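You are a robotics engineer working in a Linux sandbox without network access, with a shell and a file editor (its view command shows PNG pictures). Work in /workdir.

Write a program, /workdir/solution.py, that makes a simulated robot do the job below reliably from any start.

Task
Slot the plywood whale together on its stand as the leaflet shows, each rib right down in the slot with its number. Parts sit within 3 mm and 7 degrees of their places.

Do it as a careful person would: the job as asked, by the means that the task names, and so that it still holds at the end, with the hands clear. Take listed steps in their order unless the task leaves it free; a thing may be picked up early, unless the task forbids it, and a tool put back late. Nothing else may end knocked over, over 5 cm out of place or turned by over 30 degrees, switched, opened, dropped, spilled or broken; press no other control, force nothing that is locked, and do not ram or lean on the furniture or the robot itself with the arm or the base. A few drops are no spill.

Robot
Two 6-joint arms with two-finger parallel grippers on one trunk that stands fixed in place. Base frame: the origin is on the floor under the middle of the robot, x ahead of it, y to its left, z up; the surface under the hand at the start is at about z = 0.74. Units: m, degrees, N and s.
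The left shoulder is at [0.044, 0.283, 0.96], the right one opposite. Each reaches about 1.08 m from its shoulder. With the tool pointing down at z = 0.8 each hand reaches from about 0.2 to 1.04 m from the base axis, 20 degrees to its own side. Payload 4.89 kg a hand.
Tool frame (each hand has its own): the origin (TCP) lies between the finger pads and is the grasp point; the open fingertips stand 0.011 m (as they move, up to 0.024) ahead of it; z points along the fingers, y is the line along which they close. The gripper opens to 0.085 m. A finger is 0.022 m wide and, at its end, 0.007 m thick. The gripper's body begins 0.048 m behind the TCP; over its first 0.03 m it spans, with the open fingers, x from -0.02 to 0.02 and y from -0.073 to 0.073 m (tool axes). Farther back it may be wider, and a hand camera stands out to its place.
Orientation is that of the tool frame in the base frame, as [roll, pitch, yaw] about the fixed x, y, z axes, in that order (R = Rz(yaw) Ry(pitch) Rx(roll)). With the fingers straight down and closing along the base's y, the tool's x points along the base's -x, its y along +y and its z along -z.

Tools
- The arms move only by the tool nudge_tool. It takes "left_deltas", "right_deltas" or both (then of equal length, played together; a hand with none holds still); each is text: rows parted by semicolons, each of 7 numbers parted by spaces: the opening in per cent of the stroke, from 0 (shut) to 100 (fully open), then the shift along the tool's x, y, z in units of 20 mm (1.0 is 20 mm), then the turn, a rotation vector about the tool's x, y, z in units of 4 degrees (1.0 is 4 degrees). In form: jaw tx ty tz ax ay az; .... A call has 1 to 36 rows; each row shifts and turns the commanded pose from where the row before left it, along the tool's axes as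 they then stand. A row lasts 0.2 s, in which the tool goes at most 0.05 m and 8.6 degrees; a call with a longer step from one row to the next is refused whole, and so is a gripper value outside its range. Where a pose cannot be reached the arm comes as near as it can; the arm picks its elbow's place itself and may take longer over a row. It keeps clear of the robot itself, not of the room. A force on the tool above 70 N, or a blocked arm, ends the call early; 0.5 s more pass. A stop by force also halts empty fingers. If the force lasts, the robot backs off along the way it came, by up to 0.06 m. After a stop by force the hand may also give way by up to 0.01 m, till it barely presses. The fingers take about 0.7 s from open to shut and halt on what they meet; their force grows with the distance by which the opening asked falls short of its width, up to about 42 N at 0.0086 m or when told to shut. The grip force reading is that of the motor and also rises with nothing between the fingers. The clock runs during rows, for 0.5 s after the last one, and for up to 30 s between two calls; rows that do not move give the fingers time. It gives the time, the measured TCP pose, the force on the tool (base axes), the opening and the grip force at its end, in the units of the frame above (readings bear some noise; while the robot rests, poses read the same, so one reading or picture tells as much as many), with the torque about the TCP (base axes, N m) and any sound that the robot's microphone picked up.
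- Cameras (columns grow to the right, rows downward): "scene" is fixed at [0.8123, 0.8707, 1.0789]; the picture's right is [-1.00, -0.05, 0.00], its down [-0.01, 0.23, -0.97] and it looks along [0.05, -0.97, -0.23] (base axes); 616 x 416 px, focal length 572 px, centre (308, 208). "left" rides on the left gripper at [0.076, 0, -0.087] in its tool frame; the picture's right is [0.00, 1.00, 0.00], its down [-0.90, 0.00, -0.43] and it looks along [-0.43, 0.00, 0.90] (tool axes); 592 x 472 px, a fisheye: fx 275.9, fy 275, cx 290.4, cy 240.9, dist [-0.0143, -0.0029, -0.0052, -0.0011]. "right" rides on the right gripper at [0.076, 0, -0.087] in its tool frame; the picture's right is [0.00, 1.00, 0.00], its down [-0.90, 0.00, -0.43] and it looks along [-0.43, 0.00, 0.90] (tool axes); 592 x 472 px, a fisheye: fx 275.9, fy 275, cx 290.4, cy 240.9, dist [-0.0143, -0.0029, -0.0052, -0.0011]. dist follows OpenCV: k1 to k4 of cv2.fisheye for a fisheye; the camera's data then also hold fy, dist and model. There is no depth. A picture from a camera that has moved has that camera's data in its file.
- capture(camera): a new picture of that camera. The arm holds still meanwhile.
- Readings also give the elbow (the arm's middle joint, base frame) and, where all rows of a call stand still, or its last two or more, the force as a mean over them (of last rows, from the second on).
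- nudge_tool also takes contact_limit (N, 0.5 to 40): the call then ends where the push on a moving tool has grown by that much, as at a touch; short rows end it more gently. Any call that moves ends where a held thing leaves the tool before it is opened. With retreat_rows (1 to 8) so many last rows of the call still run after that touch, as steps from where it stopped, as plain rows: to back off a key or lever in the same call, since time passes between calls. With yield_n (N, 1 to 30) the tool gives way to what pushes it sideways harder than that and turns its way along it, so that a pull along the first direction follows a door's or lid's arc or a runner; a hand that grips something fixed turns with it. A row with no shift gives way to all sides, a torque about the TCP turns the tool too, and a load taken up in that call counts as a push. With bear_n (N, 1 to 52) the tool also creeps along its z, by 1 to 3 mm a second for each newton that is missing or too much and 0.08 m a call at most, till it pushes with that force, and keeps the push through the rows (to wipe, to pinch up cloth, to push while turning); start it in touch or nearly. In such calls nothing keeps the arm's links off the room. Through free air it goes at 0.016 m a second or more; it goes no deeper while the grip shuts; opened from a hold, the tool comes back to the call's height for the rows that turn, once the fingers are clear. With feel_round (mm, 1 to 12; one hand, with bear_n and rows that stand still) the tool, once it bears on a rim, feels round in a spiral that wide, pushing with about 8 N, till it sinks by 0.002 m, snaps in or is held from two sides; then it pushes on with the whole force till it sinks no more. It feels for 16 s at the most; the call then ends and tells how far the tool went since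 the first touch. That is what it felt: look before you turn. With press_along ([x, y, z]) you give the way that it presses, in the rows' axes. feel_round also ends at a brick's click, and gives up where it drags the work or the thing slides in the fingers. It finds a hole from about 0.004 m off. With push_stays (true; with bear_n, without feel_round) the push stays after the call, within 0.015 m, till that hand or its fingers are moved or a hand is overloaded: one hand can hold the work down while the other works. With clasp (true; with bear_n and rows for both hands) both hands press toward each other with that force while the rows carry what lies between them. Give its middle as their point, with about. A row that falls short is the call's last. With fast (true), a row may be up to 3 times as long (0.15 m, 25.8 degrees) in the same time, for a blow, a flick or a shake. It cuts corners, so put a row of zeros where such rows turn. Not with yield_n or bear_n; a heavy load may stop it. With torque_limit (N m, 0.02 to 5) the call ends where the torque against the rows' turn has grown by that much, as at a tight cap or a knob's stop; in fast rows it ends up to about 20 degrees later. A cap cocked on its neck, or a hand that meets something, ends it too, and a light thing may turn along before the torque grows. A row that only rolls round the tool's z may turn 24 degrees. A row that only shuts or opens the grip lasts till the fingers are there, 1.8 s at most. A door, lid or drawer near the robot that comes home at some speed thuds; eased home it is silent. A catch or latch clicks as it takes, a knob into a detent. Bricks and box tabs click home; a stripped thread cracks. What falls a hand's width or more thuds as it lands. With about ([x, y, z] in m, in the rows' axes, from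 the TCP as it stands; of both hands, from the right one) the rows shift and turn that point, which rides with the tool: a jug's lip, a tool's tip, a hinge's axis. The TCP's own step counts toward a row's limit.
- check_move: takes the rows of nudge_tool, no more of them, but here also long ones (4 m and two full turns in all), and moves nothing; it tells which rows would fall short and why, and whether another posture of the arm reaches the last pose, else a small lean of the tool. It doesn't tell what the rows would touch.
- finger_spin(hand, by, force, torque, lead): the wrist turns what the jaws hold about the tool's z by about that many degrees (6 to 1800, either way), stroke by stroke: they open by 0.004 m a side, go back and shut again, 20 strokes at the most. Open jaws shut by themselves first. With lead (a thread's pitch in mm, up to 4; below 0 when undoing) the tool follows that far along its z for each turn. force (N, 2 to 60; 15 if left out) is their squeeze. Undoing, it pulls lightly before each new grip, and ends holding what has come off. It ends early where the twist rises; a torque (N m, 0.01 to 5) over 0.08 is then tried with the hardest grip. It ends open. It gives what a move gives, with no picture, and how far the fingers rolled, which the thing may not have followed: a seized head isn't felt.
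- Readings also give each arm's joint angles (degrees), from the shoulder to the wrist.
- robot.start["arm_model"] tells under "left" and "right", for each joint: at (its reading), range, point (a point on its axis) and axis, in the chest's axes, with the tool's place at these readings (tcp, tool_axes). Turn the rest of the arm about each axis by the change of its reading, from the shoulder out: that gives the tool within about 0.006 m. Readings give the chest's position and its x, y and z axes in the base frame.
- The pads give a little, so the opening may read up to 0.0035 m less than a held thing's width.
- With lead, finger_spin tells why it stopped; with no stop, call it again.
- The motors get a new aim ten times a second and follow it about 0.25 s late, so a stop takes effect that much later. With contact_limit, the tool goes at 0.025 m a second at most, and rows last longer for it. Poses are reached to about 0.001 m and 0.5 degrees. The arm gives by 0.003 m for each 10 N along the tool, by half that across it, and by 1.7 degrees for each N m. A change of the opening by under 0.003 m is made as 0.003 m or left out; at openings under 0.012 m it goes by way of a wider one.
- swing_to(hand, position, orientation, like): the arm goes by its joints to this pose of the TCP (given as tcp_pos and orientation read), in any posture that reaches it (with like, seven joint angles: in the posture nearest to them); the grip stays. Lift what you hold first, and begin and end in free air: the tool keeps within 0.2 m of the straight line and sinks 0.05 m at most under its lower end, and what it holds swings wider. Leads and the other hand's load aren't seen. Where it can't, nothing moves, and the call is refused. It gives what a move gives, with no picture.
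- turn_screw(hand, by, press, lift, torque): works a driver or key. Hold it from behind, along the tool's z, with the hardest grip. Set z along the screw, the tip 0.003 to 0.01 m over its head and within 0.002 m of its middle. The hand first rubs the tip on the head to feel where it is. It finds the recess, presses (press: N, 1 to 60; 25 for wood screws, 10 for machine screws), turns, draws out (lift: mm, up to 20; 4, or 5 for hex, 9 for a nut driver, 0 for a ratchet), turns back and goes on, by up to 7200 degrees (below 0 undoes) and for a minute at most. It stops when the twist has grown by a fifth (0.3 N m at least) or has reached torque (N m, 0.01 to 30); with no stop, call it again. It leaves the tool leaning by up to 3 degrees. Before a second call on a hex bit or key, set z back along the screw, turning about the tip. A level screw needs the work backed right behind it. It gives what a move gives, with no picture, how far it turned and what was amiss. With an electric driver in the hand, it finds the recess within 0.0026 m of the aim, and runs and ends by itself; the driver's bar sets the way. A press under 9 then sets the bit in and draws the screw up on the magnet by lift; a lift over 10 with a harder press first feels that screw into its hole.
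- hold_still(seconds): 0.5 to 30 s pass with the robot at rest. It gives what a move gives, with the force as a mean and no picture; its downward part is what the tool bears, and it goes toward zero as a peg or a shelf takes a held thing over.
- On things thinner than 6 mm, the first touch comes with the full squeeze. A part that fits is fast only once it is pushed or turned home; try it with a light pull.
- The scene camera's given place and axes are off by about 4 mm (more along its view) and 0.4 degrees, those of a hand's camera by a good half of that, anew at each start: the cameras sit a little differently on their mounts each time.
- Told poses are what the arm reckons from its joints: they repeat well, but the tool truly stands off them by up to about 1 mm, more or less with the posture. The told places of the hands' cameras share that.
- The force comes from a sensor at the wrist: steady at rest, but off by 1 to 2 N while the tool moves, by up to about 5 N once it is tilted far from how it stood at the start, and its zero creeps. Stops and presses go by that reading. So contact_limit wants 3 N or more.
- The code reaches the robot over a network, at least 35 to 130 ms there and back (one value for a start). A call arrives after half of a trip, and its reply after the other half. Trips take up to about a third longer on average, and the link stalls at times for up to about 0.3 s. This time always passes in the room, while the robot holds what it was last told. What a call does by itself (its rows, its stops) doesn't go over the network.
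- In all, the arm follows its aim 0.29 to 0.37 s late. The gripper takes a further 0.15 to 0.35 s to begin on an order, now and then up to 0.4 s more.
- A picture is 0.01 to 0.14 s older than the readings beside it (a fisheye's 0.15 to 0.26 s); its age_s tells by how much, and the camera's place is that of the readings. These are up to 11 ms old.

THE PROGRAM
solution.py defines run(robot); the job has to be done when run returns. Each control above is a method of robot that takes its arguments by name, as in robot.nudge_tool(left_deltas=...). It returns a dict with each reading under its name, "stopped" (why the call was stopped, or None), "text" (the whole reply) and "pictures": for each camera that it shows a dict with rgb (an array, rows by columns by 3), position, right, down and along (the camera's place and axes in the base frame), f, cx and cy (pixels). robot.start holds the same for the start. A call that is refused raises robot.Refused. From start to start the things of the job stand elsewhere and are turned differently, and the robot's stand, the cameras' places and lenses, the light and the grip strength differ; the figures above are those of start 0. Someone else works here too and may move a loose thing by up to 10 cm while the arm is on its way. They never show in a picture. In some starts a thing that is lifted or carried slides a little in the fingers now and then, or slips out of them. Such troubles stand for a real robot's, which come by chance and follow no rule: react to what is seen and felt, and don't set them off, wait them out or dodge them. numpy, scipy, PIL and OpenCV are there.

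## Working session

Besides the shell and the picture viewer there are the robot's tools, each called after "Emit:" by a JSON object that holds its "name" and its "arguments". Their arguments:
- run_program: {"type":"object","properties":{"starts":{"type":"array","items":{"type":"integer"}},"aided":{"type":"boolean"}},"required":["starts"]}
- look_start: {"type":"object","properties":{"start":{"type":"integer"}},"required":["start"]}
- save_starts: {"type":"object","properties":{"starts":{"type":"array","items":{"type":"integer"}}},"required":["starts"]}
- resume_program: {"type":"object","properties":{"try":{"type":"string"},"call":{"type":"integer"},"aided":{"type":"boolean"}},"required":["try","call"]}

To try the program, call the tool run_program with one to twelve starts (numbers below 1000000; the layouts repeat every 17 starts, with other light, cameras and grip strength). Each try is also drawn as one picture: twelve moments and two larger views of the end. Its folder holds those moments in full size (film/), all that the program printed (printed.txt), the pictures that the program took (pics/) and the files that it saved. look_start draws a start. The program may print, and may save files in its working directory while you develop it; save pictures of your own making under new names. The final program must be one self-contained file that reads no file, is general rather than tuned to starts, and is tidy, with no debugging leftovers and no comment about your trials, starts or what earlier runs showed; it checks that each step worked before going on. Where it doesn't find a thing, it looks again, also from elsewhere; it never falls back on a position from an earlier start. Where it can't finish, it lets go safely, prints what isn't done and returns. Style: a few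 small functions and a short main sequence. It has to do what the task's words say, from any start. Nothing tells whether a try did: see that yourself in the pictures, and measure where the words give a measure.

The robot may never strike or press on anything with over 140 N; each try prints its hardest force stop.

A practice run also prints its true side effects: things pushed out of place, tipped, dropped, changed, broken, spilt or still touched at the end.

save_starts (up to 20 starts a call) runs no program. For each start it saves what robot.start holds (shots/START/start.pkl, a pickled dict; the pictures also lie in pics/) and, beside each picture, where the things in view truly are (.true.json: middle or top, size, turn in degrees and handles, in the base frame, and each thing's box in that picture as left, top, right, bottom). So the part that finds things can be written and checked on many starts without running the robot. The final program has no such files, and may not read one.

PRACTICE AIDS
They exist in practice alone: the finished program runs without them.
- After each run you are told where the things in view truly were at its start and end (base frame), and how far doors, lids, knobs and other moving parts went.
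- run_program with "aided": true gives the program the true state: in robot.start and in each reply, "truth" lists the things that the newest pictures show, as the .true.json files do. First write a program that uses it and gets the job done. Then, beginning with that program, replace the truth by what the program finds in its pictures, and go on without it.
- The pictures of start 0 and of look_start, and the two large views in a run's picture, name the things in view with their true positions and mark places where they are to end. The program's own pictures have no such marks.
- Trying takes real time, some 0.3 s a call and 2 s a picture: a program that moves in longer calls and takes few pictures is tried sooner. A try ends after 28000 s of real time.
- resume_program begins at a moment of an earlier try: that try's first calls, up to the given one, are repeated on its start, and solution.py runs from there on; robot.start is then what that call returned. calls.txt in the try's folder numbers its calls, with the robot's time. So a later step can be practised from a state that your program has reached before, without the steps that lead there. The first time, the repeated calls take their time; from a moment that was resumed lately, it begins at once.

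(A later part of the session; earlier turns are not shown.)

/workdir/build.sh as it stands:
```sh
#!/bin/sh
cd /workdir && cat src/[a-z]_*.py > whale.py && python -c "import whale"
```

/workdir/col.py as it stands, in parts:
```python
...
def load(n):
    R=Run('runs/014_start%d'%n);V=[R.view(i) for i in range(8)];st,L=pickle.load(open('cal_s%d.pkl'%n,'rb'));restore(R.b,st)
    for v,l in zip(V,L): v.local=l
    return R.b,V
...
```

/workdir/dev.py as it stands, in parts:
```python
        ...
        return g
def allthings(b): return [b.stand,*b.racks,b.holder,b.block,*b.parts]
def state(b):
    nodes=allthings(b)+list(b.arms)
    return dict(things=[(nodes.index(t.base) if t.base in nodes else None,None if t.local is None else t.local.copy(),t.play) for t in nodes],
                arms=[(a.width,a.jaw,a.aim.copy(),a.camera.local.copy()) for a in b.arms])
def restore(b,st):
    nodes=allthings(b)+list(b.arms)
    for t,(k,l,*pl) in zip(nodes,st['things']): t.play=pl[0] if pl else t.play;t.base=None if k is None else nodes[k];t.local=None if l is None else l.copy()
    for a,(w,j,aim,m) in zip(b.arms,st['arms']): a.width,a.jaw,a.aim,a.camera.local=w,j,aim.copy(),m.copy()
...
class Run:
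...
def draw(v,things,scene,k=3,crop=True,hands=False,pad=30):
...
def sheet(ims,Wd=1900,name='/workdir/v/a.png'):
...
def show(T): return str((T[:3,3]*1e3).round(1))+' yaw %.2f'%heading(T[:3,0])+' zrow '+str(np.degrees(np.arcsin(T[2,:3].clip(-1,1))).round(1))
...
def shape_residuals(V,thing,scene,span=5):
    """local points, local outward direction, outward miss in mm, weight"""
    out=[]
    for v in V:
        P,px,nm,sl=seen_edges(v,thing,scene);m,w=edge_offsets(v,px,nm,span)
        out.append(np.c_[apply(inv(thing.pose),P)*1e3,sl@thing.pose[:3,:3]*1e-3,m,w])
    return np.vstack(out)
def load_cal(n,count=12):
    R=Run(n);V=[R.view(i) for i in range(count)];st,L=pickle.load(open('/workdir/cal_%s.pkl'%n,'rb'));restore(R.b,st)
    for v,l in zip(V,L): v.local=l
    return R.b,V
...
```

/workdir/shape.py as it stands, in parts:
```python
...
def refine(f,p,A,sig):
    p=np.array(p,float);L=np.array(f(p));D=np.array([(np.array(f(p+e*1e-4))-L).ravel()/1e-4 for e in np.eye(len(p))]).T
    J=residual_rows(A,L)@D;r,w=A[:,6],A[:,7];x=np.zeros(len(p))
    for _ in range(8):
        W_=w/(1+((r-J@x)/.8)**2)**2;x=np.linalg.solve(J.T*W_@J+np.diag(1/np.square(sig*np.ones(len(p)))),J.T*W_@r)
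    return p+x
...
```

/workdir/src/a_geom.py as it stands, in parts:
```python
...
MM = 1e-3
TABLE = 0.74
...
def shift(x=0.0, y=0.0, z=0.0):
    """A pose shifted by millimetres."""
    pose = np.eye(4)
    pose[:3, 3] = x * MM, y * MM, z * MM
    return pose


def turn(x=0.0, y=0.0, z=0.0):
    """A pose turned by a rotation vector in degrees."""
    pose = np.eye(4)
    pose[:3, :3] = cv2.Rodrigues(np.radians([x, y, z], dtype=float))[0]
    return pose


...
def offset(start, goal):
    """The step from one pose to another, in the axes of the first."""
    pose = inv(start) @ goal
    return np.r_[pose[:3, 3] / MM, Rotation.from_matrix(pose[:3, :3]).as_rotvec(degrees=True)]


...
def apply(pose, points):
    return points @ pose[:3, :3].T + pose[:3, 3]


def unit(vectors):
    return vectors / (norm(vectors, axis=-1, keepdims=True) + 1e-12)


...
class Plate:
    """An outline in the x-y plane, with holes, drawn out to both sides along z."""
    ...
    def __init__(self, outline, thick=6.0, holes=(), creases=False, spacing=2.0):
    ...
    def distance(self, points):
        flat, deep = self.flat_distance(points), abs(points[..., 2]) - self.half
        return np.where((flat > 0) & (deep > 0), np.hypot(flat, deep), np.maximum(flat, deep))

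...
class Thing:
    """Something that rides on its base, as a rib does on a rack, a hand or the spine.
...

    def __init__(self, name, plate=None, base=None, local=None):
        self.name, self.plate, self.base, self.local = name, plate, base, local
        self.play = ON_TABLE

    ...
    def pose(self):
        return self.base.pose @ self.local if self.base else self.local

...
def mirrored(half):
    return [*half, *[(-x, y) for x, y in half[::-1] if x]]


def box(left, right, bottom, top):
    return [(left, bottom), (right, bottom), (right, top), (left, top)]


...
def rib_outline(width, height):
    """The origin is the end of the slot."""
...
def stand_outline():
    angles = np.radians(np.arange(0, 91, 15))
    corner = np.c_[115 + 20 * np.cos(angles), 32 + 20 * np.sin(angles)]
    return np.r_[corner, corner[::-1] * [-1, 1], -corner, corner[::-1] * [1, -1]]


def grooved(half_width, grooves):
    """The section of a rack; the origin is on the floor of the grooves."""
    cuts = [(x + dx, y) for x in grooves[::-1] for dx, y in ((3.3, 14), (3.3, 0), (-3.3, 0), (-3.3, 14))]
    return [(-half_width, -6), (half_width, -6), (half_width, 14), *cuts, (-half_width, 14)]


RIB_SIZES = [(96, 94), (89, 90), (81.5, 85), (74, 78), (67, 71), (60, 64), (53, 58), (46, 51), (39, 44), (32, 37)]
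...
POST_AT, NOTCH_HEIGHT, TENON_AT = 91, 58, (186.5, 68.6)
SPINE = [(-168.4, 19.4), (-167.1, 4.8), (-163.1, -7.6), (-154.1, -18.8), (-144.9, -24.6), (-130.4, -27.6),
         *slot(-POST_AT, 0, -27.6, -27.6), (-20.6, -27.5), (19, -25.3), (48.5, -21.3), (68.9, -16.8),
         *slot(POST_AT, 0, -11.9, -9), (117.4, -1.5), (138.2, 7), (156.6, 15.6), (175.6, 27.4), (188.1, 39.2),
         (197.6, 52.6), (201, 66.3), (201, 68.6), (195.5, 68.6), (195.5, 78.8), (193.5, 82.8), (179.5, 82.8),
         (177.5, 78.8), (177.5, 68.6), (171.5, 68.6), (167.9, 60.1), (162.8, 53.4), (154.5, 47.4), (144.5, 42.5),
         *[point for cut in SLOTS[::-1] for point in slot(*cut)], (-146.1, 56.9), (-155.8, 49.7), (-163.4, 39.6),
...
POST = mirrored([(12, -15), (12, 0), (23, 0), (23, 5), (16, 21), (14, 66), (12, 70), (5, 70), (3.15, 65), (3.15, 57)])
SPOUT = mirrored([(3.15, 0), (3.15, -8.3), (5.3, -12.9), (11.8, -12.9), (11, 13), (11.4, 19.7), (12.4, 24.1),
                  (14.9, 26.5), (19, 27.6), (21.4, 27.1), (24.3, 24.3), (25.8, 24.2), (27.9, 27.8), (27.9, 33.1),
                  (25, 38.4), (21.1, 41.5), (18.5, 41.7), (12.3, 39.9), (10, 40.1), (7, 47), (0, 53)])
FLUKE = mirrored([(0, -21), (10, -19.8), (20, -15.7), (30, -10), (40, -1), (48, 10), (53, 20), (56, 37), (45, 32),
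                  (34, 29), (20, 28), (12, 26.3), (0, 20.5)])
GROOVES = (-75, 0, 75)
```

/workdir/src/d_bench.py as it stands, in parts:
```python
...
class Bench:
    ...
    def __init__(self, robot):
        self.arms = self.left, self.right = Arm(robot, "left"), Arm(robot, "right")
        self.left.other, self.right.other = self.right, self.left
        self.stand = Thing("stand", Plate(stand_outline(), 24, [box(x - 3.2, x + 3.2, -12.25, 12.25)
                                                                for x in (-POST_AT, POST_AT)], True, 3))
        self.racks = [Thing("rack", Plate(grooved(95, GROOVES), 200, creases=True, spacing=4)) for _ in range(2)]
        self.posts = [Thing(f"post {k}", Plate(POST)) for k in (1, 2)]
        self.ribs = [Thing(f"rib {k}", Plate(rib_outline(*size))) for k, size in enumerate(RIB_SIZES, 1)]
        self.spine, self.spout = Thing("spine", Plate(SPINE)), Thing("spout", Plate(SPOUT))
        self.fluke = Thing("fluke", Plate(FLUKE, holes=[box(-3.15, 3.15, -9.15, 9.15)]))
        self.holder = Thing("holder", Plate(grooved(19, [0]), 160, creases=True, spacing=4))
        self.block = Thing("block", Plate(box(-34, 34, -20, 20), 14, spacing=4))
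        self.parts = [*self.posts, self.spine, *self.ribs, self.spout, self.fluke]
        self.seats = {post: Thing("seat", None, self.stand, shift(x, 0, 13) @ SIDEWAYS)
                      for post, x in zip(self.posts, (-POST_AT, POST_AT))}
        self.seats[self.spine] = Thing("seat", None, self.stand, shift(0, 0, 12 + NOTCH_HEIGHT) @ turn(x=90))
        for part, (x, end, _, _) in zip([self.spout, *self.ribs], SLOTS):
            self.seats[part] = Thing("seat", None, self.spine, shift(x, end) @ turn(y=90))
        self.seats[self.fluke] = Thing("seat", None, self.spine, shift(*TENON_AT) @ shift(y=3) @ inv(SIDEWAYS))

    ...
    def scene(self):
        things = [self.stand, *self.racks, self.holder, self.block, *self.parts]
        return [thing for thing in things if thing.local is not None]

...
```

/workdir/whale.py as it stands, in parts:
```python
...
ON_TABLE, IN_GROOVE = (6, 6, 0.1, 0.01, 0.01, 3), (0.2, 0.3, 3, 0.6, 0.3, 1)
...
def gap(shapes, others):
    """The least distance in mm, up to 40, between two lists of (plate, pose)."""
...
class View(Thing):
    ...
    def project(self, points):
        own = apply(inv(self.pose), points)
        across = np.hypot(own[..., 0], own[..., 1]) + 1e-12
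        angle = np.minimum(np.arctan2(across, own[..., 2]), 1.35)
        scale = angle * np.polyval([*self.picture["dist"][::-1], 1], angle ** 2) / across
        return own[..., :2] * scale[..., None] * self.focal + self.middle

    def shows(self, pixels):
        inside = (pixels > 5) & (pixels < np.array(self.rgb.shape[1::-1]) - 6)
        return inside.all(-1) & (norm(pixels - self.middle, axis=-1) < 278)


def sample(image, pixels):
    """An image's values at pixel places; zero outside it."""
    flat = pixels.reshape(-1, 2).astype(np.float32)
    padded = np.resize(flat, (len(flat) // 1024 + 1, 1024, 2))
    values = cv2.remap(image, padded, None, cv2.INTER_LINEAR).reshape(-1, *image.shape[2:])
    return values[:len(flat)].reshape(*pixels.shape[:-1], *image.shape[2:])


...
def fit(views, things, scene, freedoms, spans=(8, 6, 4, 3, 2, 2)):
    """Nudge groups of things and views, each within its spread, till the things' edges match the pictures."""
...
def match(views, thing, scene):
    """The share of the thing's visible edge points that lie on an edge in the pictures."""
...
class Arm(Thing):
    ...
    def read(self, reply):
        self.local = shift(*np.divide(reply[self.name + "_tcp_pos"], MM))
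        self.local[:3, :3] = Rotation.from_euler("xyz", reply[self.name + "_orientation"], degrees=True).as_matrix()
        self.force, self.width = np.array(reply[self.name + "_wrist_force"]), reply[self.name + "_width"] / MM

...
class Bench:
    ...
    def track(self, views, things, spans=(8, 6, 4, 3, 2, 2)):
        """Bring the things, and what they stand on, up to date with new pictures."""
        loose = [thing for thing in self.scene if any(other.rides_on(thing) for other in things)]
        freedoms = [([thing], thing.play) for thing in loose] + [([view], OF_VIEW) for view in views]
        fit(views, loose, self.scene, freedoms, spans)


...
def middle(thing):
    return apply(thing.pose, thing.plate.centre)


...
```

View /workdir/v/a.png

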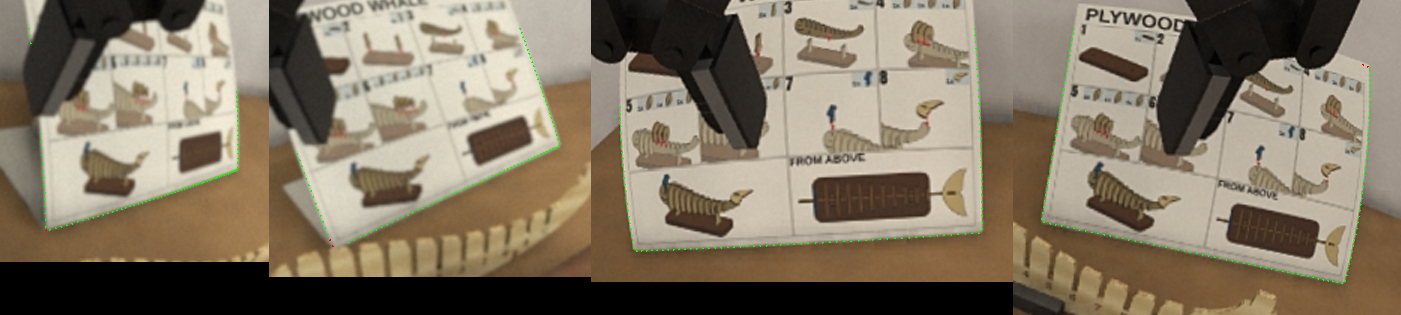

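```bash
cd /workdir; python - <<'E'
s=open('src/a_geom.py').read()
s=s.replace('''    def __init__(self, name, plate=None, base=None, local=None):
        self.name, self.plate, self.base, self.local = name, plate, base, local
''','''    def __init__(self, name, plate=None, base=None, local=None, colour="ply"):
        self.name, self.plate, self.base, self.local, self.colour = name, plate, base, local, colour
''')
open('src/a_geom.py','w').write(s)
s=open('src/d_bench.py').read()
a=s.index('        self.stand = Thing');b=s.index('        self.parts = [')
s=s[:a]+'''        sockets = [box(x - 3.2, x + 3.2, -12.25, 12.25) for x in (-POST_AT, POST_AT)]
        self.stand = Thing("stand", Plate(stand_outline(), 24, sockets, True, 3), colour="walnut")
        self.racks = [Thing("rack", Plate(grooved(95, GROOVES), 200, [], True, 4), colour="grey") for _ in range(2)]
        self.holder = Thing("holder", Plate(grooved(19, [0]), 160, [], True, 4), colour="grey")
        self.block = Thing("block", Plate(box(-34, 34, -20, 20), 14, spacing=4), colour="grey")
        self.leaflet = Thing("leaflet", Plate(box(-210, 210, 0, 400), 2, spacing=10), colour="pale")
        self.posts = [Thing(f"post {k}", Plate(POST)) for k in (1, 2)]
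        self.ribs = [Thing(f"rib {k}", Plate(rib_outline(*size))) for k, size in enumerate(RIB_SIZES, 1)]
        self.spine, self.spout = Thing("spine", Plate(SPINE)), Thing("spout", Plate(SPOUT), colour="blue")
        self.fluke = Thing("fluke", Plate(FLUKE, holes=[box(-3.15, 3.15, -9.15, 9.15)]))
'''+s[b:]
s=s.replace('self.holder, self.block, *self.parts]','self.holder, self.block, self.leaflet, *self.parts]')
open('src/d_bench.py','w').write(s)
s=open('dev.py').read()
s=s.replace('def allthings(b): return [b.stand,*b.racks,b.holder,b.block,*b.parts]','def allthings(b): return [b.stand,*b.racks,b.holder,b.block,*b.parts]')
s=s.replace('''def state(b):
    nodes=allthings(b)+list(b.arms)''','''def state(b):
    nodes=allthings(b)+list(b.arms)+[b.leaflet]''').replace('''def restore(b,st):
    nodes=allthings(b)+list(b.arms)''','''def restore(b,st):
    nodes=allthings(b)+list(b.arms)+[b.leaflet]''')
open('dev.py','w').write(s)
E
cat > src/e_find.py <<'E'


# ---------------------------------------------------------------- finding things by colour

# Log colours against the table top's: brightness, red over green, blue over green.
COLOURS = {"table": (0, 0, 0), "walnut": (-0.32, 0.05, 0.1), "grey": (-0.5, -0.16, 0.26), "ply": (0.25, -0.11, 0.06),
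           "blue": (-0.2, -0.6, 0.6), "pale": (0.45, -0.2, 0.31), "black": (-1.4, -0.25, 0.4)}
COLOUR_SPREAD = (0.22, 0.035, 0.06)
CELL = 5 * MM
GRID = np.mgrid[0.4:1.35:CELL, -0.8:0.8:CELL, 0:1].reshape(3, 190, 320).transpose(1, 2, 0)


@functools.lru_cache(16)
def colour_shares(view):
    """For each colour, a picture of how likely each pixel has it."""
    red, green, blue = np.log(cv2.GaussianBlur(view.rgb, (0, 0), 0.8) + 8).transpose(2, 0, 1)
    tints = np.dstack([green, red - green, blue - green])
    pixels = view.project(GRID[40:130:2, 70:250:2] + [0, 0, TABLE])
    top = sample(tints, pixels[view.shows(pixels)])
    warmth = top[:, 1] - top[:, 2]
    tints -= np.median(top[warmth >= np.percentile(warmth, 40)], axis=0)
    misfit = np.square((tints[:, :, None] - list(COLOURS.values())) / COLOUR_SPREAD).sum(3)
    odds = np.exp((misfit.min(2, keepdims=True) - misfit) / 2).astype(np.float32)
    return {colour: odds[..., k] / odds.sum(2) for k, colour in enumerate(COLOURS)}


def evidence(views, colour, points):
    """In what share of the pictures the points have this colour. The black of the fingers has no vote."""
    votes, voters = 0, 0.3
    for view in views:
        pixels, shares = view.project(points), colour_shares(view)
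        votes += view.shows(pixels) * sample(shares[colour], pixels)
        voters += view.shows(pixels) * (1 - sample(shares["black"], pixels))
    return votes / voters


@functools.lru_cache(None)
def probes(plate):
    """Points in the plate's middle plane, with weights: above zero inside it, below zero just outside."""
    step = plate.radius / 14
    axes = [np.arange(low - 2 * step, high + 2 * step, step) for low, high in zip(plate.low, plate.high)]
    thin = np.argmin(plate.high - plate.low)
    axes[thin] = plate.centre[[thin]]
    points = np.array(list(itertools.product(*axes)))
    depth = plate.distance(points) / step
    inside, outside = depth < 0, (depth > 0.3) & (depth < 1.8)
    return points[inside | outside], (inside / inside.sum() - outside / outside.sum())[inside | outside]


def likely_places(views, thing, rest):
    """Scores and poses, the best first, at which the thing's colour shows in its shape if it lies as in rest."""
    points, weights = probes(thing.plate)
    points = apply(rest, points)
    levels = np.round(points[:, 2], 2)
    maps = {level: evidence(views, thing.colour, GRID + [0, 0, points[levels == level, 2].mean()]).astype(np.float32)
            for level in set(levels) if level >= TABLE}
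    yaws = np.arange(-180, 180, 6)
    scores = np.array([sum(np.roll(maps[level], -cell, (0, 1)) * weight for level, weight, cell in
                           zip(levels, weights.astype(np.float32), np.round(turned[:, :2] / CELL).astype(int))
                           if level in maps) for turned in (apply(turn(z=yaw), points) for yaw in yaws)])
    while True:
        k, i, j = np.unravel_index(scores.argmax(), scores.shape)
        yield scores[k, i, j], shift(*GRID[i, j] / MM) @ turn(z=yaws[k]) @ rest
        scores[np.arange(k - 5, k + 6) % len(yaws), max(i - 8, 0):i + 9, max(j - 8, 0):j + 9] = -1
E
./build.sh; cat > det.py <<'E'
from col import *
RESTS=dict(stand=shift(z=752),rack=shift(z=746)@turn(x=90),spine=shift(z=772.2)@turn(x=90)@turn(z=-3.5),fluke=shift(z=757),leaflet=shift(z=743)@turn(x=60))
for n in range(18,26):
    b,V=load(n);V=[V[i] for i in (0,1,2,4,5,6)];t0=time.time()
    for t in (b.stand,b.racks[0],b.spine,b.fluke,b.leaflet):
        out=[]
        for s,p in itertools.islice(likely_places(V,t,RESTS[t.name]),10 if t.name=='rack' else 3):
            ref=[x.pose for x in b.scene if x.name==t.name] or [np.eye(4)]
            o=min((offset(r,p) for r in ref),key=lambda o:norm(o[:3]));out.append('%.2f/%.0f/%.0f'%(s,norm(o[:3]),norm(o[3:])))
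        print(n,t.name,*out)
    print(time.time()-t0)
E
python det.py
```

```text
18 stand 0.67/4/0 0.67/4/180 0.52/42/180
18 rack 0.57/2/3 0.52/2/177 0.50/6/178 0.50/12/93 0.47/8/92 0.46/2/4 0.45/47/3 0.45/5/93 0.42/48/87 0.42/37/88
18 spine 0.79/2/1 0.56/43/1 0.55/47/6
18 fluke 0.58/3/0 0.50/23/36 0.48/23/36
18 leaflet 0.64/1246/149 0.62/1201/144 0.62/1286/154
5.615238189697266
19 stand 0.67/6/179 0.66/6/1 0.56/41/1
19 rack 0.48/6/0 0.47/7/90 0.44/8/91 0.44/6/1 0.42/7/180 0.42/2/179 0.41/37/90 0.39/32/89 0.36/47/0 0.36/52/84
19 spine 0.72/4/0 0.54/42/6 0.48/52/0
19 fluke 0.48/13/18 0.43/12/24 0.39/416/138
19 leaflet 0.60/1383/95 0.60/1431/170 0.55/1406/95
5.914092540740967
20 stand 0.62/1/2 0.61/6/178 0.48/49/2
20 rack 0.55/4/2 0.50/4/88 0.48/3/178 0.47/5/0 0.45/1/180 0.45/3/92 0.44/7/90 0.42/37/90 0.41/44/86 0.40/48/2
20 spine 0.78/3/2 0.57/44/7 0.50/47/2
20 fluke 0.58/1/2 0.42/19/34 0.40/22/38
20 leaflet 0.63/1261/149 0.62/1224/144 0.62/1428/170
5.822314739227295
21 stand 0.61/4/2 0.60/4/178 0.45/46/2
21 rack 0.55/4/1 0.50/3/179 0.50/8/91 0.45/7/95 0.44/8/87 0.43/5/177 0.41/3/3 0.41/34/93 0.38/39/91 0.37/13/47
21 spine 0.77/1/0 0.55/45/6 0.53/46/0
21 fluke 0.47/3/2 0.40/23/38 0.39/14/136
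21 leaflet 0.62/1261/149 0.60/1207/144 0.60/1358/91
5.6349616050720215
22 stand 0.48/8/180 0.48/4/0 0.43/37/174
22 rack 0.58/5/2 0.53/8/2 0.50/17/92 0.50/6/178 0.48/5/178 0.47/5/88 0.45/46/2 0.44/41/88 0.43/6/86 0.42/4/94
22 spine 0.76/6/3 0.54/39/4 0.54/51/8
22 fluke 0.37/421/164 0.35/359/166 0.35/548/178
22 leaflet 0.60/1429/170 0.56/1371/95 0.55/1408/62
5.677353620529175
23 stand 0.68/4/180 0.68/4/0 0.56/42/0
23 rack 0.61/4/1 0.60/6/179 0.53/7/91 0.48/4/89 0.45/5/87 0.44/1/177 0.43/49/1 0.42/1/3 0.41/1/93 0.39/49/89
23 spine 0.77/2/0 0.56/47/6 0.53/44/0
23 fluke 0.40/80/14 0.39/463/172 0.37/273/160
23 leaflet 0.64/1272/149 0.62/1227/144 0.61/1167/180
5.64821195602417
24 stand 0.62/6/2 0.62/6/178 0.47/42/2
24 rack 0.51/6/1 0.47/4/1 0.45/10/89 0.44/8/91 0.44/4/179 0.43/2/179 0.43/31/89 0.40/5/91 0.39/43/85 0.34/24/35
24 spine 0.77/9/4 0.59/37/2 0.54/54/10
24 fluke 0.52/13/24 0.49/9/18 0.41/33/54
24 leaflet 0.65/1419/175 0.57/1438/164 0.56/1365/114
5.717406749725342
25 stand 0.65/3/179 0.65/3/1 0.50/42/179
25 rack 0.52/7/1 0.47/5/2 0.46/2/179 0.46/10/91 0.45/4/178 0.44/7/88 0.42/1/92 0.41/38/89 0.38/8/83 0.38/47/92
25 spine 0.76/1/1 0.55/45/6 0.50/166/162
25 fluke 0.60/4/6 0.52/17/30 0.50/24/42
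25 leaflet 0.60/1269/149 0.58/1366/91 0.58/1229/144
5.624011754989624
```

```bash
cd /workdir; python - <<'E'
s=open('src/e_find.py').read()
a=s.index('def likely_places')
s=s[:a]+'''def likely_places(views, thing, rest, yaws):
    """Scores and poses, the best first, at which the thing's colour shows in its shape if it lies as in rest."""
    points, weights = probes(thing.plate)
    points, (rows, columns, _) = apply(rest, points), GRID.shape
    levels = np.round(points[:, 2], 2)
    maps = {level: np.pad(evidence(views, thing.colour, GRID + [0, 0, points[levels == level, 2].mean()]), 80)
            for level in set(levels)}
    scores = np.zeros((len(yaws), rows, columns), np.float32)
    for score, yaw in zip(scores, yaws):
        cells = np.round(apply(turn(z=yaw), points) / CELL).astype(int) + 80
        for level, weight, (i, j, _) in zip(levels, weights.tolist(), cells):
            score += weight * maps[level][i:i + rows, j:j + columns]
    while True:
        k, i, j = np.unravel_index(scores.argmax(), scores.shape)
        yield scores[k, i, j], shift(*GRID[i, j] / MM) @ turn(z=yaws[k]) @ rest
        scores[abs(np.subtract(yaws, yaws[k])) < 35, max(i - 10, 0):i + 11, max(j - 10, 0):j + 11] = -1
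'''
s=s.replace('''"ply": (0.25, -0.11, 0.06),
           "blue"''','''"ply": (0.2, -0.1, 0.05),
           "lit": (0.5, -0.16, 0.13), "blue"''')
s=s.replace('sample(shares[colour], pixels)','sum(sample(shares[name], pixels) for name in colour.split())')
s=s.replace('return votes / voters','return np.float32(votes / voters)')
open('src/e_find.py','w').write(s)
s=open('src/a_geom.py').read();s=s.replace('colour="ply"','colour="ply lit"');open('src/a_geom.py','w').write(s)
s=open('det.py').read()
s=s.replace("RESTS[t.name]),10 if t.name=='rack' else 3)","RESTS[t.name],range(-132,-47,6) if t.name=='leaflet' else range(-180,180,6) if t.name in('spine','fluke') else range(-132,48,6)),5 if t.name=='rack' else 3)").replace("out.append('%.2f/%.0f/%.0f'%(s,norm(o[:3]),norm(o[3:])))","out.append('%.2f/%.0f/%.0f'%(s,norm(o[:3]),norm(o[3:])) if t.name!='leaflet' else '%.2f %s'%(s,show(p)[:36]))").replace("(b.stand,b.racks[0],b.spine,b.fluke,b.leaflet)","(b.spine,b.fluke,b.leaflet)")
open('det.py','w').write(s)
E
./build.sh; python det.py
```

```text
18 spine 0.78/2/1 0.51/53/1 0.50/153/174
18 fluke 0.56/8/12 0.52/17/24 0.44/27/138
18 leaflet 0.50 [640. 690. 743.] yaw -132.00 zrow [  0.48 [675. 745. 743.] yaw -132.00 zrow [  0.46 [620. 635. 743.] yaw -132.00 zrow [ 
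3.1663615703582764
19 spine 0.71/4/0 0.47/52/6 0.47/62/0
19 fluke 0.57/17/24 0.54/12/24 0.45/34/60
19 leaflet 0.43 [570. 615. 743.] yaw -102.00 zrow [  0.41 [1125.  480.  743.] yaw -132.00 zrow 0.40 [675. 730. 743.] yaw -132.00 zrow [ 
3.1800405979156494
20 spine 0.78/3/2 0.51/54/7 0.49/57/2
20 fluke 0.60/1/2 0.45/19/34 0.40/22/38
20 leaflet 0.51 [665. 720. 743.] yaw -132.00 zrow [  0.49 [640. 590. 743.] yaw -96.00 zrow [ 0 0.48 [635. 655. 743.] yaw -132.00 zrow [ 
3.1992204189300537
21 spine 0.76/1/0 0.49/60/0 0.48/157/168
21 fluke 0.47/8/14 0.40/174/4 0.40/14/136
21 leaflet 0.51 [670. 720. 743.] yaw -132.00 zrow [  0.46 [570. 615. 743.] yaw -102.00 zrow [  0.46 [635. 655. 743.] yaw -132.00 zrow [ 
3.1612513065338135
22 spine 0.76/6/3 0.50/54/4 0.49/162/166
22 fluke 0.54/5/10 0.47/20/26 0.44/25/46
22 leaflet 0.41 [1150.  570.  743.] yaw -90.00 zrow  0.40 [605. 570. 743.] yaw -90.00 zrow [ 0 0.40 [1125.  480.  743.] yaw -132.00 zrow
3.1719186305999756
23 spine 0.76/3/0 0.51/52/6 0.49/59/0
23 fluke 0.53/10/14 0.50/16/28 0.40/80/14
23 leaflet 0.51 [655. 705. 743.] yaw -132.00 zrow [  0.47 [590. 590. 743.] yaw -126.00 zrow [  0.46 [625. 650. 743.] yaw -132.00 zrow [ 
3.2207741737365723
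24 spine 0.76/9/4 0.54/52/2 0.50/150/170
24 fluke 0.57/9/12 0.55/13/24 0.49/30/48
24 leaflet 0.47 [620. 570. 743.] yaw -90.00 zrow [ 0 0.47 [595. 640. 743.] yaw -108.00 zrow [  0.45 [675. 725. 743.] yaw -132.00 zrow [ 
3.0964291095733643
25 spine 0.76/1/1 0.51/56/6 0.48/55/6
25 fluke 0.58/4/6 0.52/17/30 0.50/24/42
25 leaflet 0.49 [590. 625. 743.] yaw -114.00 zrow [  0.47 [675. 730. 743.] yaw -132.00 zrow [  0.45 [645. 670. 743.] yaw -132.00 zrow [ 
3.0776121616363525
```

```bash
cd /workdir; cat > m.py <<'E'
from col import *
ims=[]
for n in (19,22,23,24):
    b,V=load(n);V=[V[i] for i in (0,1,2,4,5,6)]
    for cs,z in ((('ply lit','walnut','grey'),.757),(('table','pale','blue'),.745)):
        m=np.dstack([evidence(V,c,GRID+[0,0,z]) for c in cs])
        ims.append(cv2.resize((m[::-1,::-1,::-1]*255).clip(0,255).astype(np.uint8),None,fx=1.5,fy=1.5))
sheet(ims,1950)
E
python m.py
```

```text
(no output)
```

View /workdir/v/a.png

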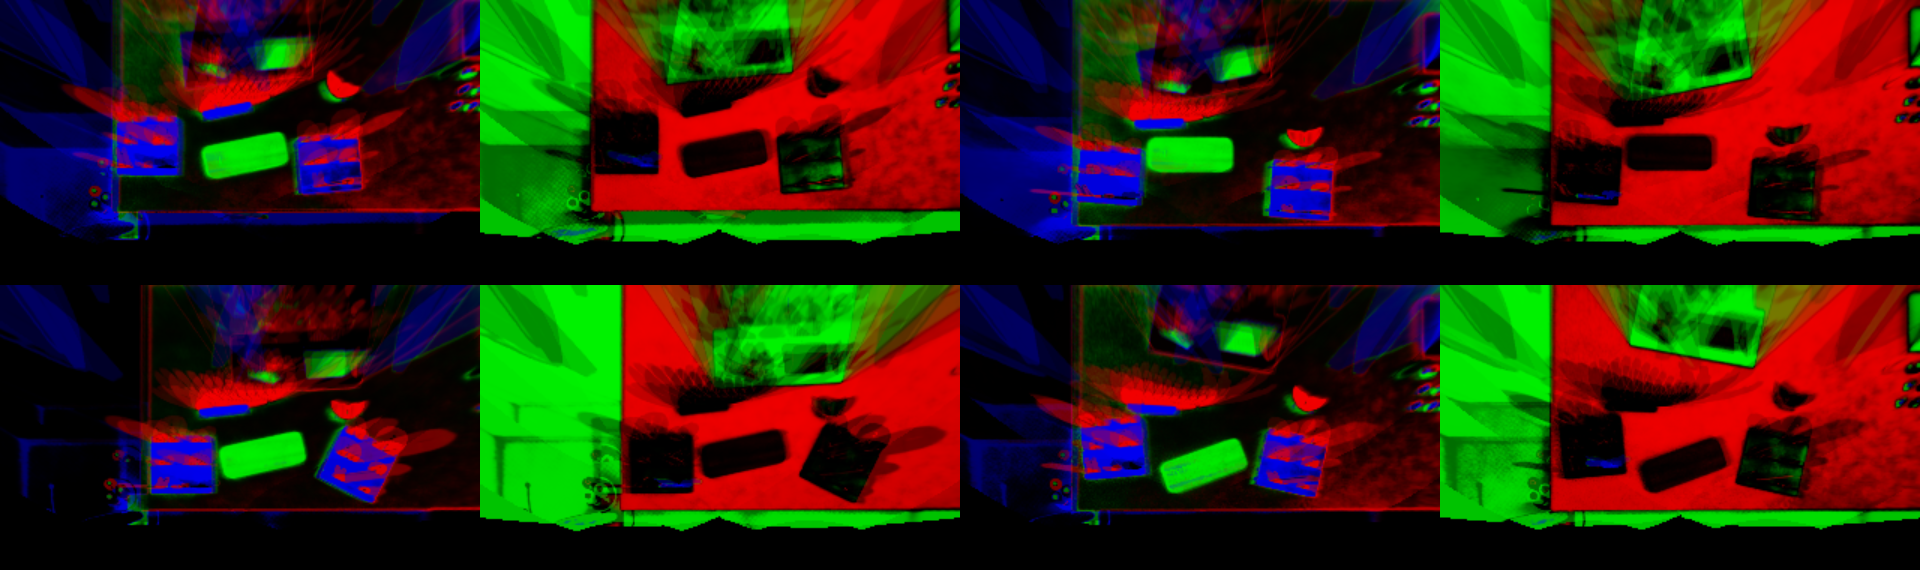

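```bash
cd /workdir; cat > shape2.py <<'E'
from col import *
from shape import refine
import shape
D=[load(n) for n in range(18,26)]
H=[(0, -21), (10, -19.8), (20, -15.7), (30, -10), (40, -1), (48, 10), (53, 20), (56, 37), (45, 32),(34, 29), (20, 28), (12, 26.3), (0, 20.5)]
R=Run('010');b,_=load_cal('008') if 0 else (R.b,0)
for i in (124,125):
    v=R.view(i);D.append((Run('010').b,[v]));restore(D[-1][0],R.log[125]['state'])
p=np.ravel(H).astype(float)
def f(p):
    q=p.reshape(-1,2).copy();q[0,0]=q[-1,0]=0;return [tuple(x) for x in mirrored([tuple(x) for x in q])]
for it in range(4):
    A=[];ms=[]
    for b,V in D:
        b.fluke.plate=Plate(f(p),holes=[box(-3.15,3.15,-9.15,9.15)],spacing=1);VV=[v for v in V if norm(v.pose[:3,3]-b.fluke.pose[:3,3])<.45]
        b.track(VV,[b.fluke],(3,2,2));A.append(shape_residuals(VV,b.fluke,b.scene,3));ms.append(match(VV,b.fluke,b.scene))
    p=refine(f,p,np.vstack(A),.7);print(np.array(ms))
print(p.reshape(-1,2).round(1).tolist())
sheet([draw(V[-1] if len(V)==1 else V[5],[b.fluke],b.scene,3 if len(V)==1 else 4,pad=20) for b,V in D],1500)
E
python shape2.py
```

```text
Traceback (most recent call last):
  File "/workdir/shape2.py", line 16, in <module>
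    b.track(VV,[b.fluke],(3,2,2));A.append(shape_residuals(VV,b.fluke,b.scene,3));ms.append(match(VV,b.fluke,b.scene))
    ~~~~~~~^^^^^^^^^^^^^^^^^^^^^^
  File "/workdir/whale.py", line 557, in track
    fit(views, loose, self.scene, freedoms, spans)
    ~~~^^^^^^^^^^^^^^^^^^^^^^^^^^^^^^^^^^^^^^^^^^^
  File "/workdir/whale.py", line 332, in fit
    rows, misses, weights = map(np.concatenate, (rows, misses, weights))
    ^^^^^^^^^^^^^^^^^^^^^
ValueError: need at least one array to concatenate
```

View /workdir/v/a.png

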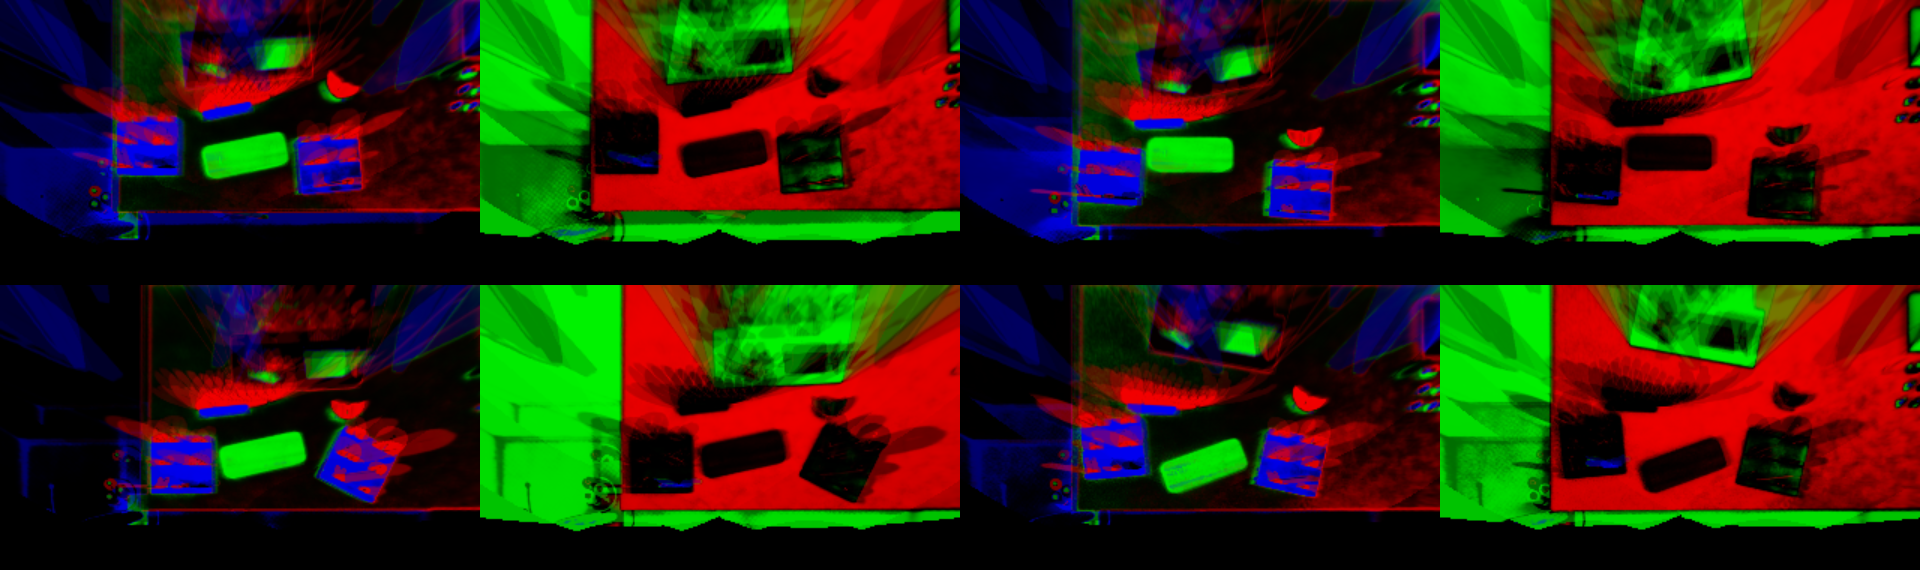

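```bash
cd /workdir; sed -i 's/<.45\]/<.55]/' shape2.py; python shape2.py && python -c "
import cv2;print(cv2.imread('v/a.png').shape)"
```

```text
[0.68 0.65 0.79 0.73 0.76 0.77 0.69 0.69 0.89 0.86]
[0.73 0.73 0.88 0.74 0.83 0.85 0.82 0.8  0.86 0.79]
[0.8  0.78 0.9  0.77 0.86 0.89 0.85 0.88 0.77 0.65]
[0.84 0.82 0.91 0.78 0.84 0.9  0.87 0.91 0.81 0.63]
[[0.0, -17.6], [9.0, -16.8], [19.2, -13.7], [28.3, -8.2], [39.0, 0.4], [47.2, 10.9], [53.0, 21.3], [55.8, 36.8], [45.1, 32.4], [33.6, 28.9], [19.3, 27.7], [12.9, 26.6], [0.0, 20.3]]
(1027, 1457, 3)
```

View /workdir/v/a.png

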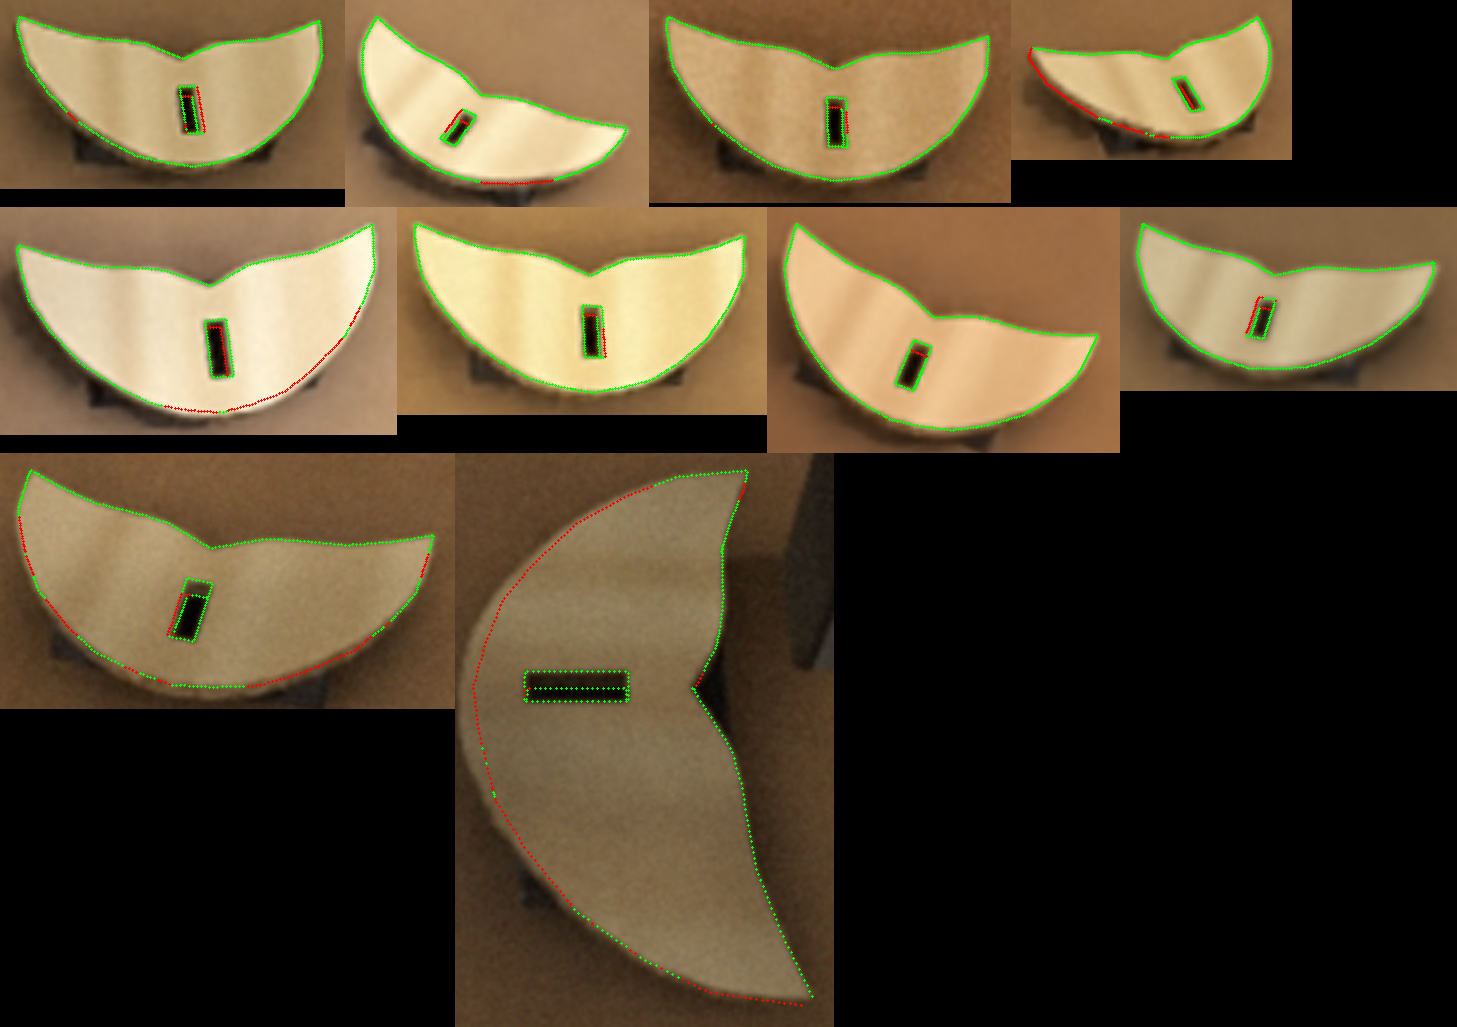

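```bash
cd /workdir; python - <<'E'
s=open('src/e_find.py').read()
s=s.replace('def likely_places(views, thing, rest, yaws):','def likely_places(views, thing, rest, yaws, area):')
s=s.replace('''    while True:
        k, i, j''','''    scores *= area
    while True:
        k, i, j''').replace('< 35, max(i - 10, 0):i + 11, max(j - 10, 0):j + 11] = -1','< 15, max(i - 10, 0):i + 11, max(j - 10, 0):j + 11] = 0')
s+='''

def find_on_table(bench, views, thing, rest, yaws=range(-180, 180, 6), around=(0.8, 0), within=1.0):
    """Give the thing the pose in which it fits the pictures best. Tells if there is a good one."""
    before, tried = (thing.base, thing.local, thing.play), [(0.6, None)]
    area = norm(GRID[..., :2] - around[:2], axis=2) < within
    for other in bench.scene:
        if other.plate is not thing.plate and other.name == thing.name:
            area &= norm(GRID[..., :2] - middle(other)[:2], axis=2) > 0.15
    for score, pose in itertools.islice(likely_places(views, thing, rest, yaws, area), 6):
        if score < 0.2 or max(tried)[0] > 0.8:
            break
        thing.base, thing.local, thing.play = None, pose, ON_TABLE
        fit(views, [thing], bench.scene, [([thing], ON_TABLE)], (12, 8, 6, 4, 3, 2))
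        tried.append((match(views, thing, bench.scene) + 1e-9 * score, thing.local))
    thing.local = max(tried)[1]
    if thing.local is None:
        thing.base, thing.local, thing.play = before
    return max(tried)[1] is not None


def find_in_racks(bench, views, parts):
    """Stand each part where its shape shows best in a groove, the clearest part first."""
    options = []
    for rack, part in itertools.product([rack for rack in bench.racks if rack.local is not None], parts):
        points, weights = probes(part.plate)
        shown = points[:, 1] - part.plate.low[1] > 16 * MM
        weights = np.where(weights > 0, 1 / (weights[shown] > 0).sum(), -1 / (weights[shown] < 0).sum())[shown]
        places = [shift(x, -part.plate.low[1] / MM, z) @ turn(y=-90) for x in GROOVES for z in range(-90, 91, 2)]
        spots = np.array([apply(rack.pose @ place, points[shown]) for place in places])
        scores = evidence(facing_views(views, rack.pose, rack.pose[:3, 0]), part.colour, spots) @ weights
        options += [(score, part, rack, place) for score, place in zip(scores, places) if score > 0.3]
    for _, part, rack, place in sorted(options, key=lambda option: -option[0]):
        others = [other for other in bench.parts if other.base is rack]
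        if part.local is None and all(gap([(part.plate, place)], [(other.plate, other.local)]) > 0 for other in others):
            part.base, part.local, part.play = rack, place, IN_GROOVE
    print([(p.name, round(float(max([o[0] for o in options if o[1] is p and o[3] is p.local] or [0])),2)) for p in parts])


def facing_views(views, pose, normal):
    """The views that are near a pose and see a face with this normal."""
    sights = [pose[:3, 3] - view.pose[:3, 3] for view in views]
    return [view for view, sight in zip(views, sights) if norm(sight) < 0.5 and abs(unit(sight) @ normal) > 0.3]
'''
open('src/e_find.py','w').write(s)
s=open('src/d_bench.py').read()
s=s.replace('Plate(FLUKE, holes=[box(-3.15, 3.15, -9.15, 9.15)])','Plate(FLUKE, 6, [box(-3.15, 3.15, -9.15, 9.15)], True)');open('src/d_bench.py','w').write(s)
E
./build.sh; cat > det.py <<'E'
from col import *
RESTS=dict(stand=shift(z=752),rack=shift(z=746)@turn(x=90),spine=shift(z=772.2)@turn(x=90)@turn(z=-3.5),fluke=shift(z=757),leaflet=shift(z=743)@turn(x=60))
for n in map(int,sys.argv[1:]):
    ref,_=load(n);R=Run('runs/014_start%d'%n);V8=[R.view(i) for i in range(8)];V=[V8[i] for i in (0,1,2,4,5,6)];b=R.b;t0=time.time();out=[]
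    for t in (b.stand,*b.racks,b.spine,b.fluke,b.leaflet):
        kw=dict(yaws=range(-132,-47,6),around=b.spine.pose[:3,3],within=.3) if t is b.leaflet else {} if t in(b.spine,b.fluke) else dict(yaws=range(-132,48,6))
        ok=find_on_table(b,V,t,RESTS[t.name],**kw)
        if not ok: out.append(t.name+' NOT FOUND');continue
        o=min((offset(r,t.pose) for r in [x.pose for x in ref.scene if x.name==t.name] or [t.pose]),key=lambda o:norm(o[:3]))
        out.append('%s %.2f/%.1f/%.1f'%(t.name,match(V,t,b.scene),norm(o[:3]),norm(o[3:])))
    print(n,*out,show(b.leaflet.pose)[:34] if b.leaflet.local is not None else '','%.1fs'%(time.time()-t0));t0=time.time()
    P=[*b.posts,*b.ribs,b.spout];find_in_racks(b,V8,P)
    print('   ',*['%.1f'%min(norm(offset(x.pose,p.pose)[:3]) for x in ref.parts if x.name.split()[0]=='post'==p.name.split()[0] or x.name==p.name) if p.local is not None else '--' for p in P],'%.1fs'%(time.time()-t0))
E
export OMP_NUM_THREADS=1 OPENBLAS_NUM_THREADS=1; python det.py 18 19 20 21 > o1.txt & python det.py 22 23 24 25 > o2.txt; wait; cat o1.txt o2.txt | tr -d "'(),"
```

```text
22 stand 0.81/0.5/0.3 rack 0.74/0.8/0.1 rack 0.61/1.8/0.2 spine 0.70/0.5/0.3 fluke 0.77/0.9/0.1 leaflet NOT FOUND  11.5s
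[post 1 0.63 post 2 0.35 rib 1 0.63 rib 2 0.66 rib 3 0.61 rib 4 0.61 rib 5 0.46 rib 6 0.62 rib 7 0.47 rib 8 0.49 rib 9 0.41 rib 10 0.0 spout 0.48]
    0.8 2.1 737.4 125.0 536.7 532.2 519.0 639.9 748.2 747.2 684.6 -- 1.8 1.0sTraceback (most recent call last):
  File "/workdir/det.py", line 6, in <module>
    kw=dict(yaws=range(-132,-47,6),around=b.spine.pose[:3,3],within=.3) if t is b.leaflet else {} if t in(b.spine,b.fluke) else dict(yaws=range(-132,48,6))
                                          ~~~~~~~~~~~~^^^^^^
TypeError: 'NoneType' object is not subscriptable
Traceback (most recent call last):
  File "/workdir/det.py", line 6, in <module>
    kw=dict(yaws=range(-132,-47,6),around=b.spine.pose[:3,3],within=.3) if t is b.leaflet else {} if t in(b.spine,b.fluke) else dict(yaws=range(-132,48,6))
                                          ~~~~~~~~~~~~^^^^^^
TypeError: 'NoneType' object is not subscriptable
```

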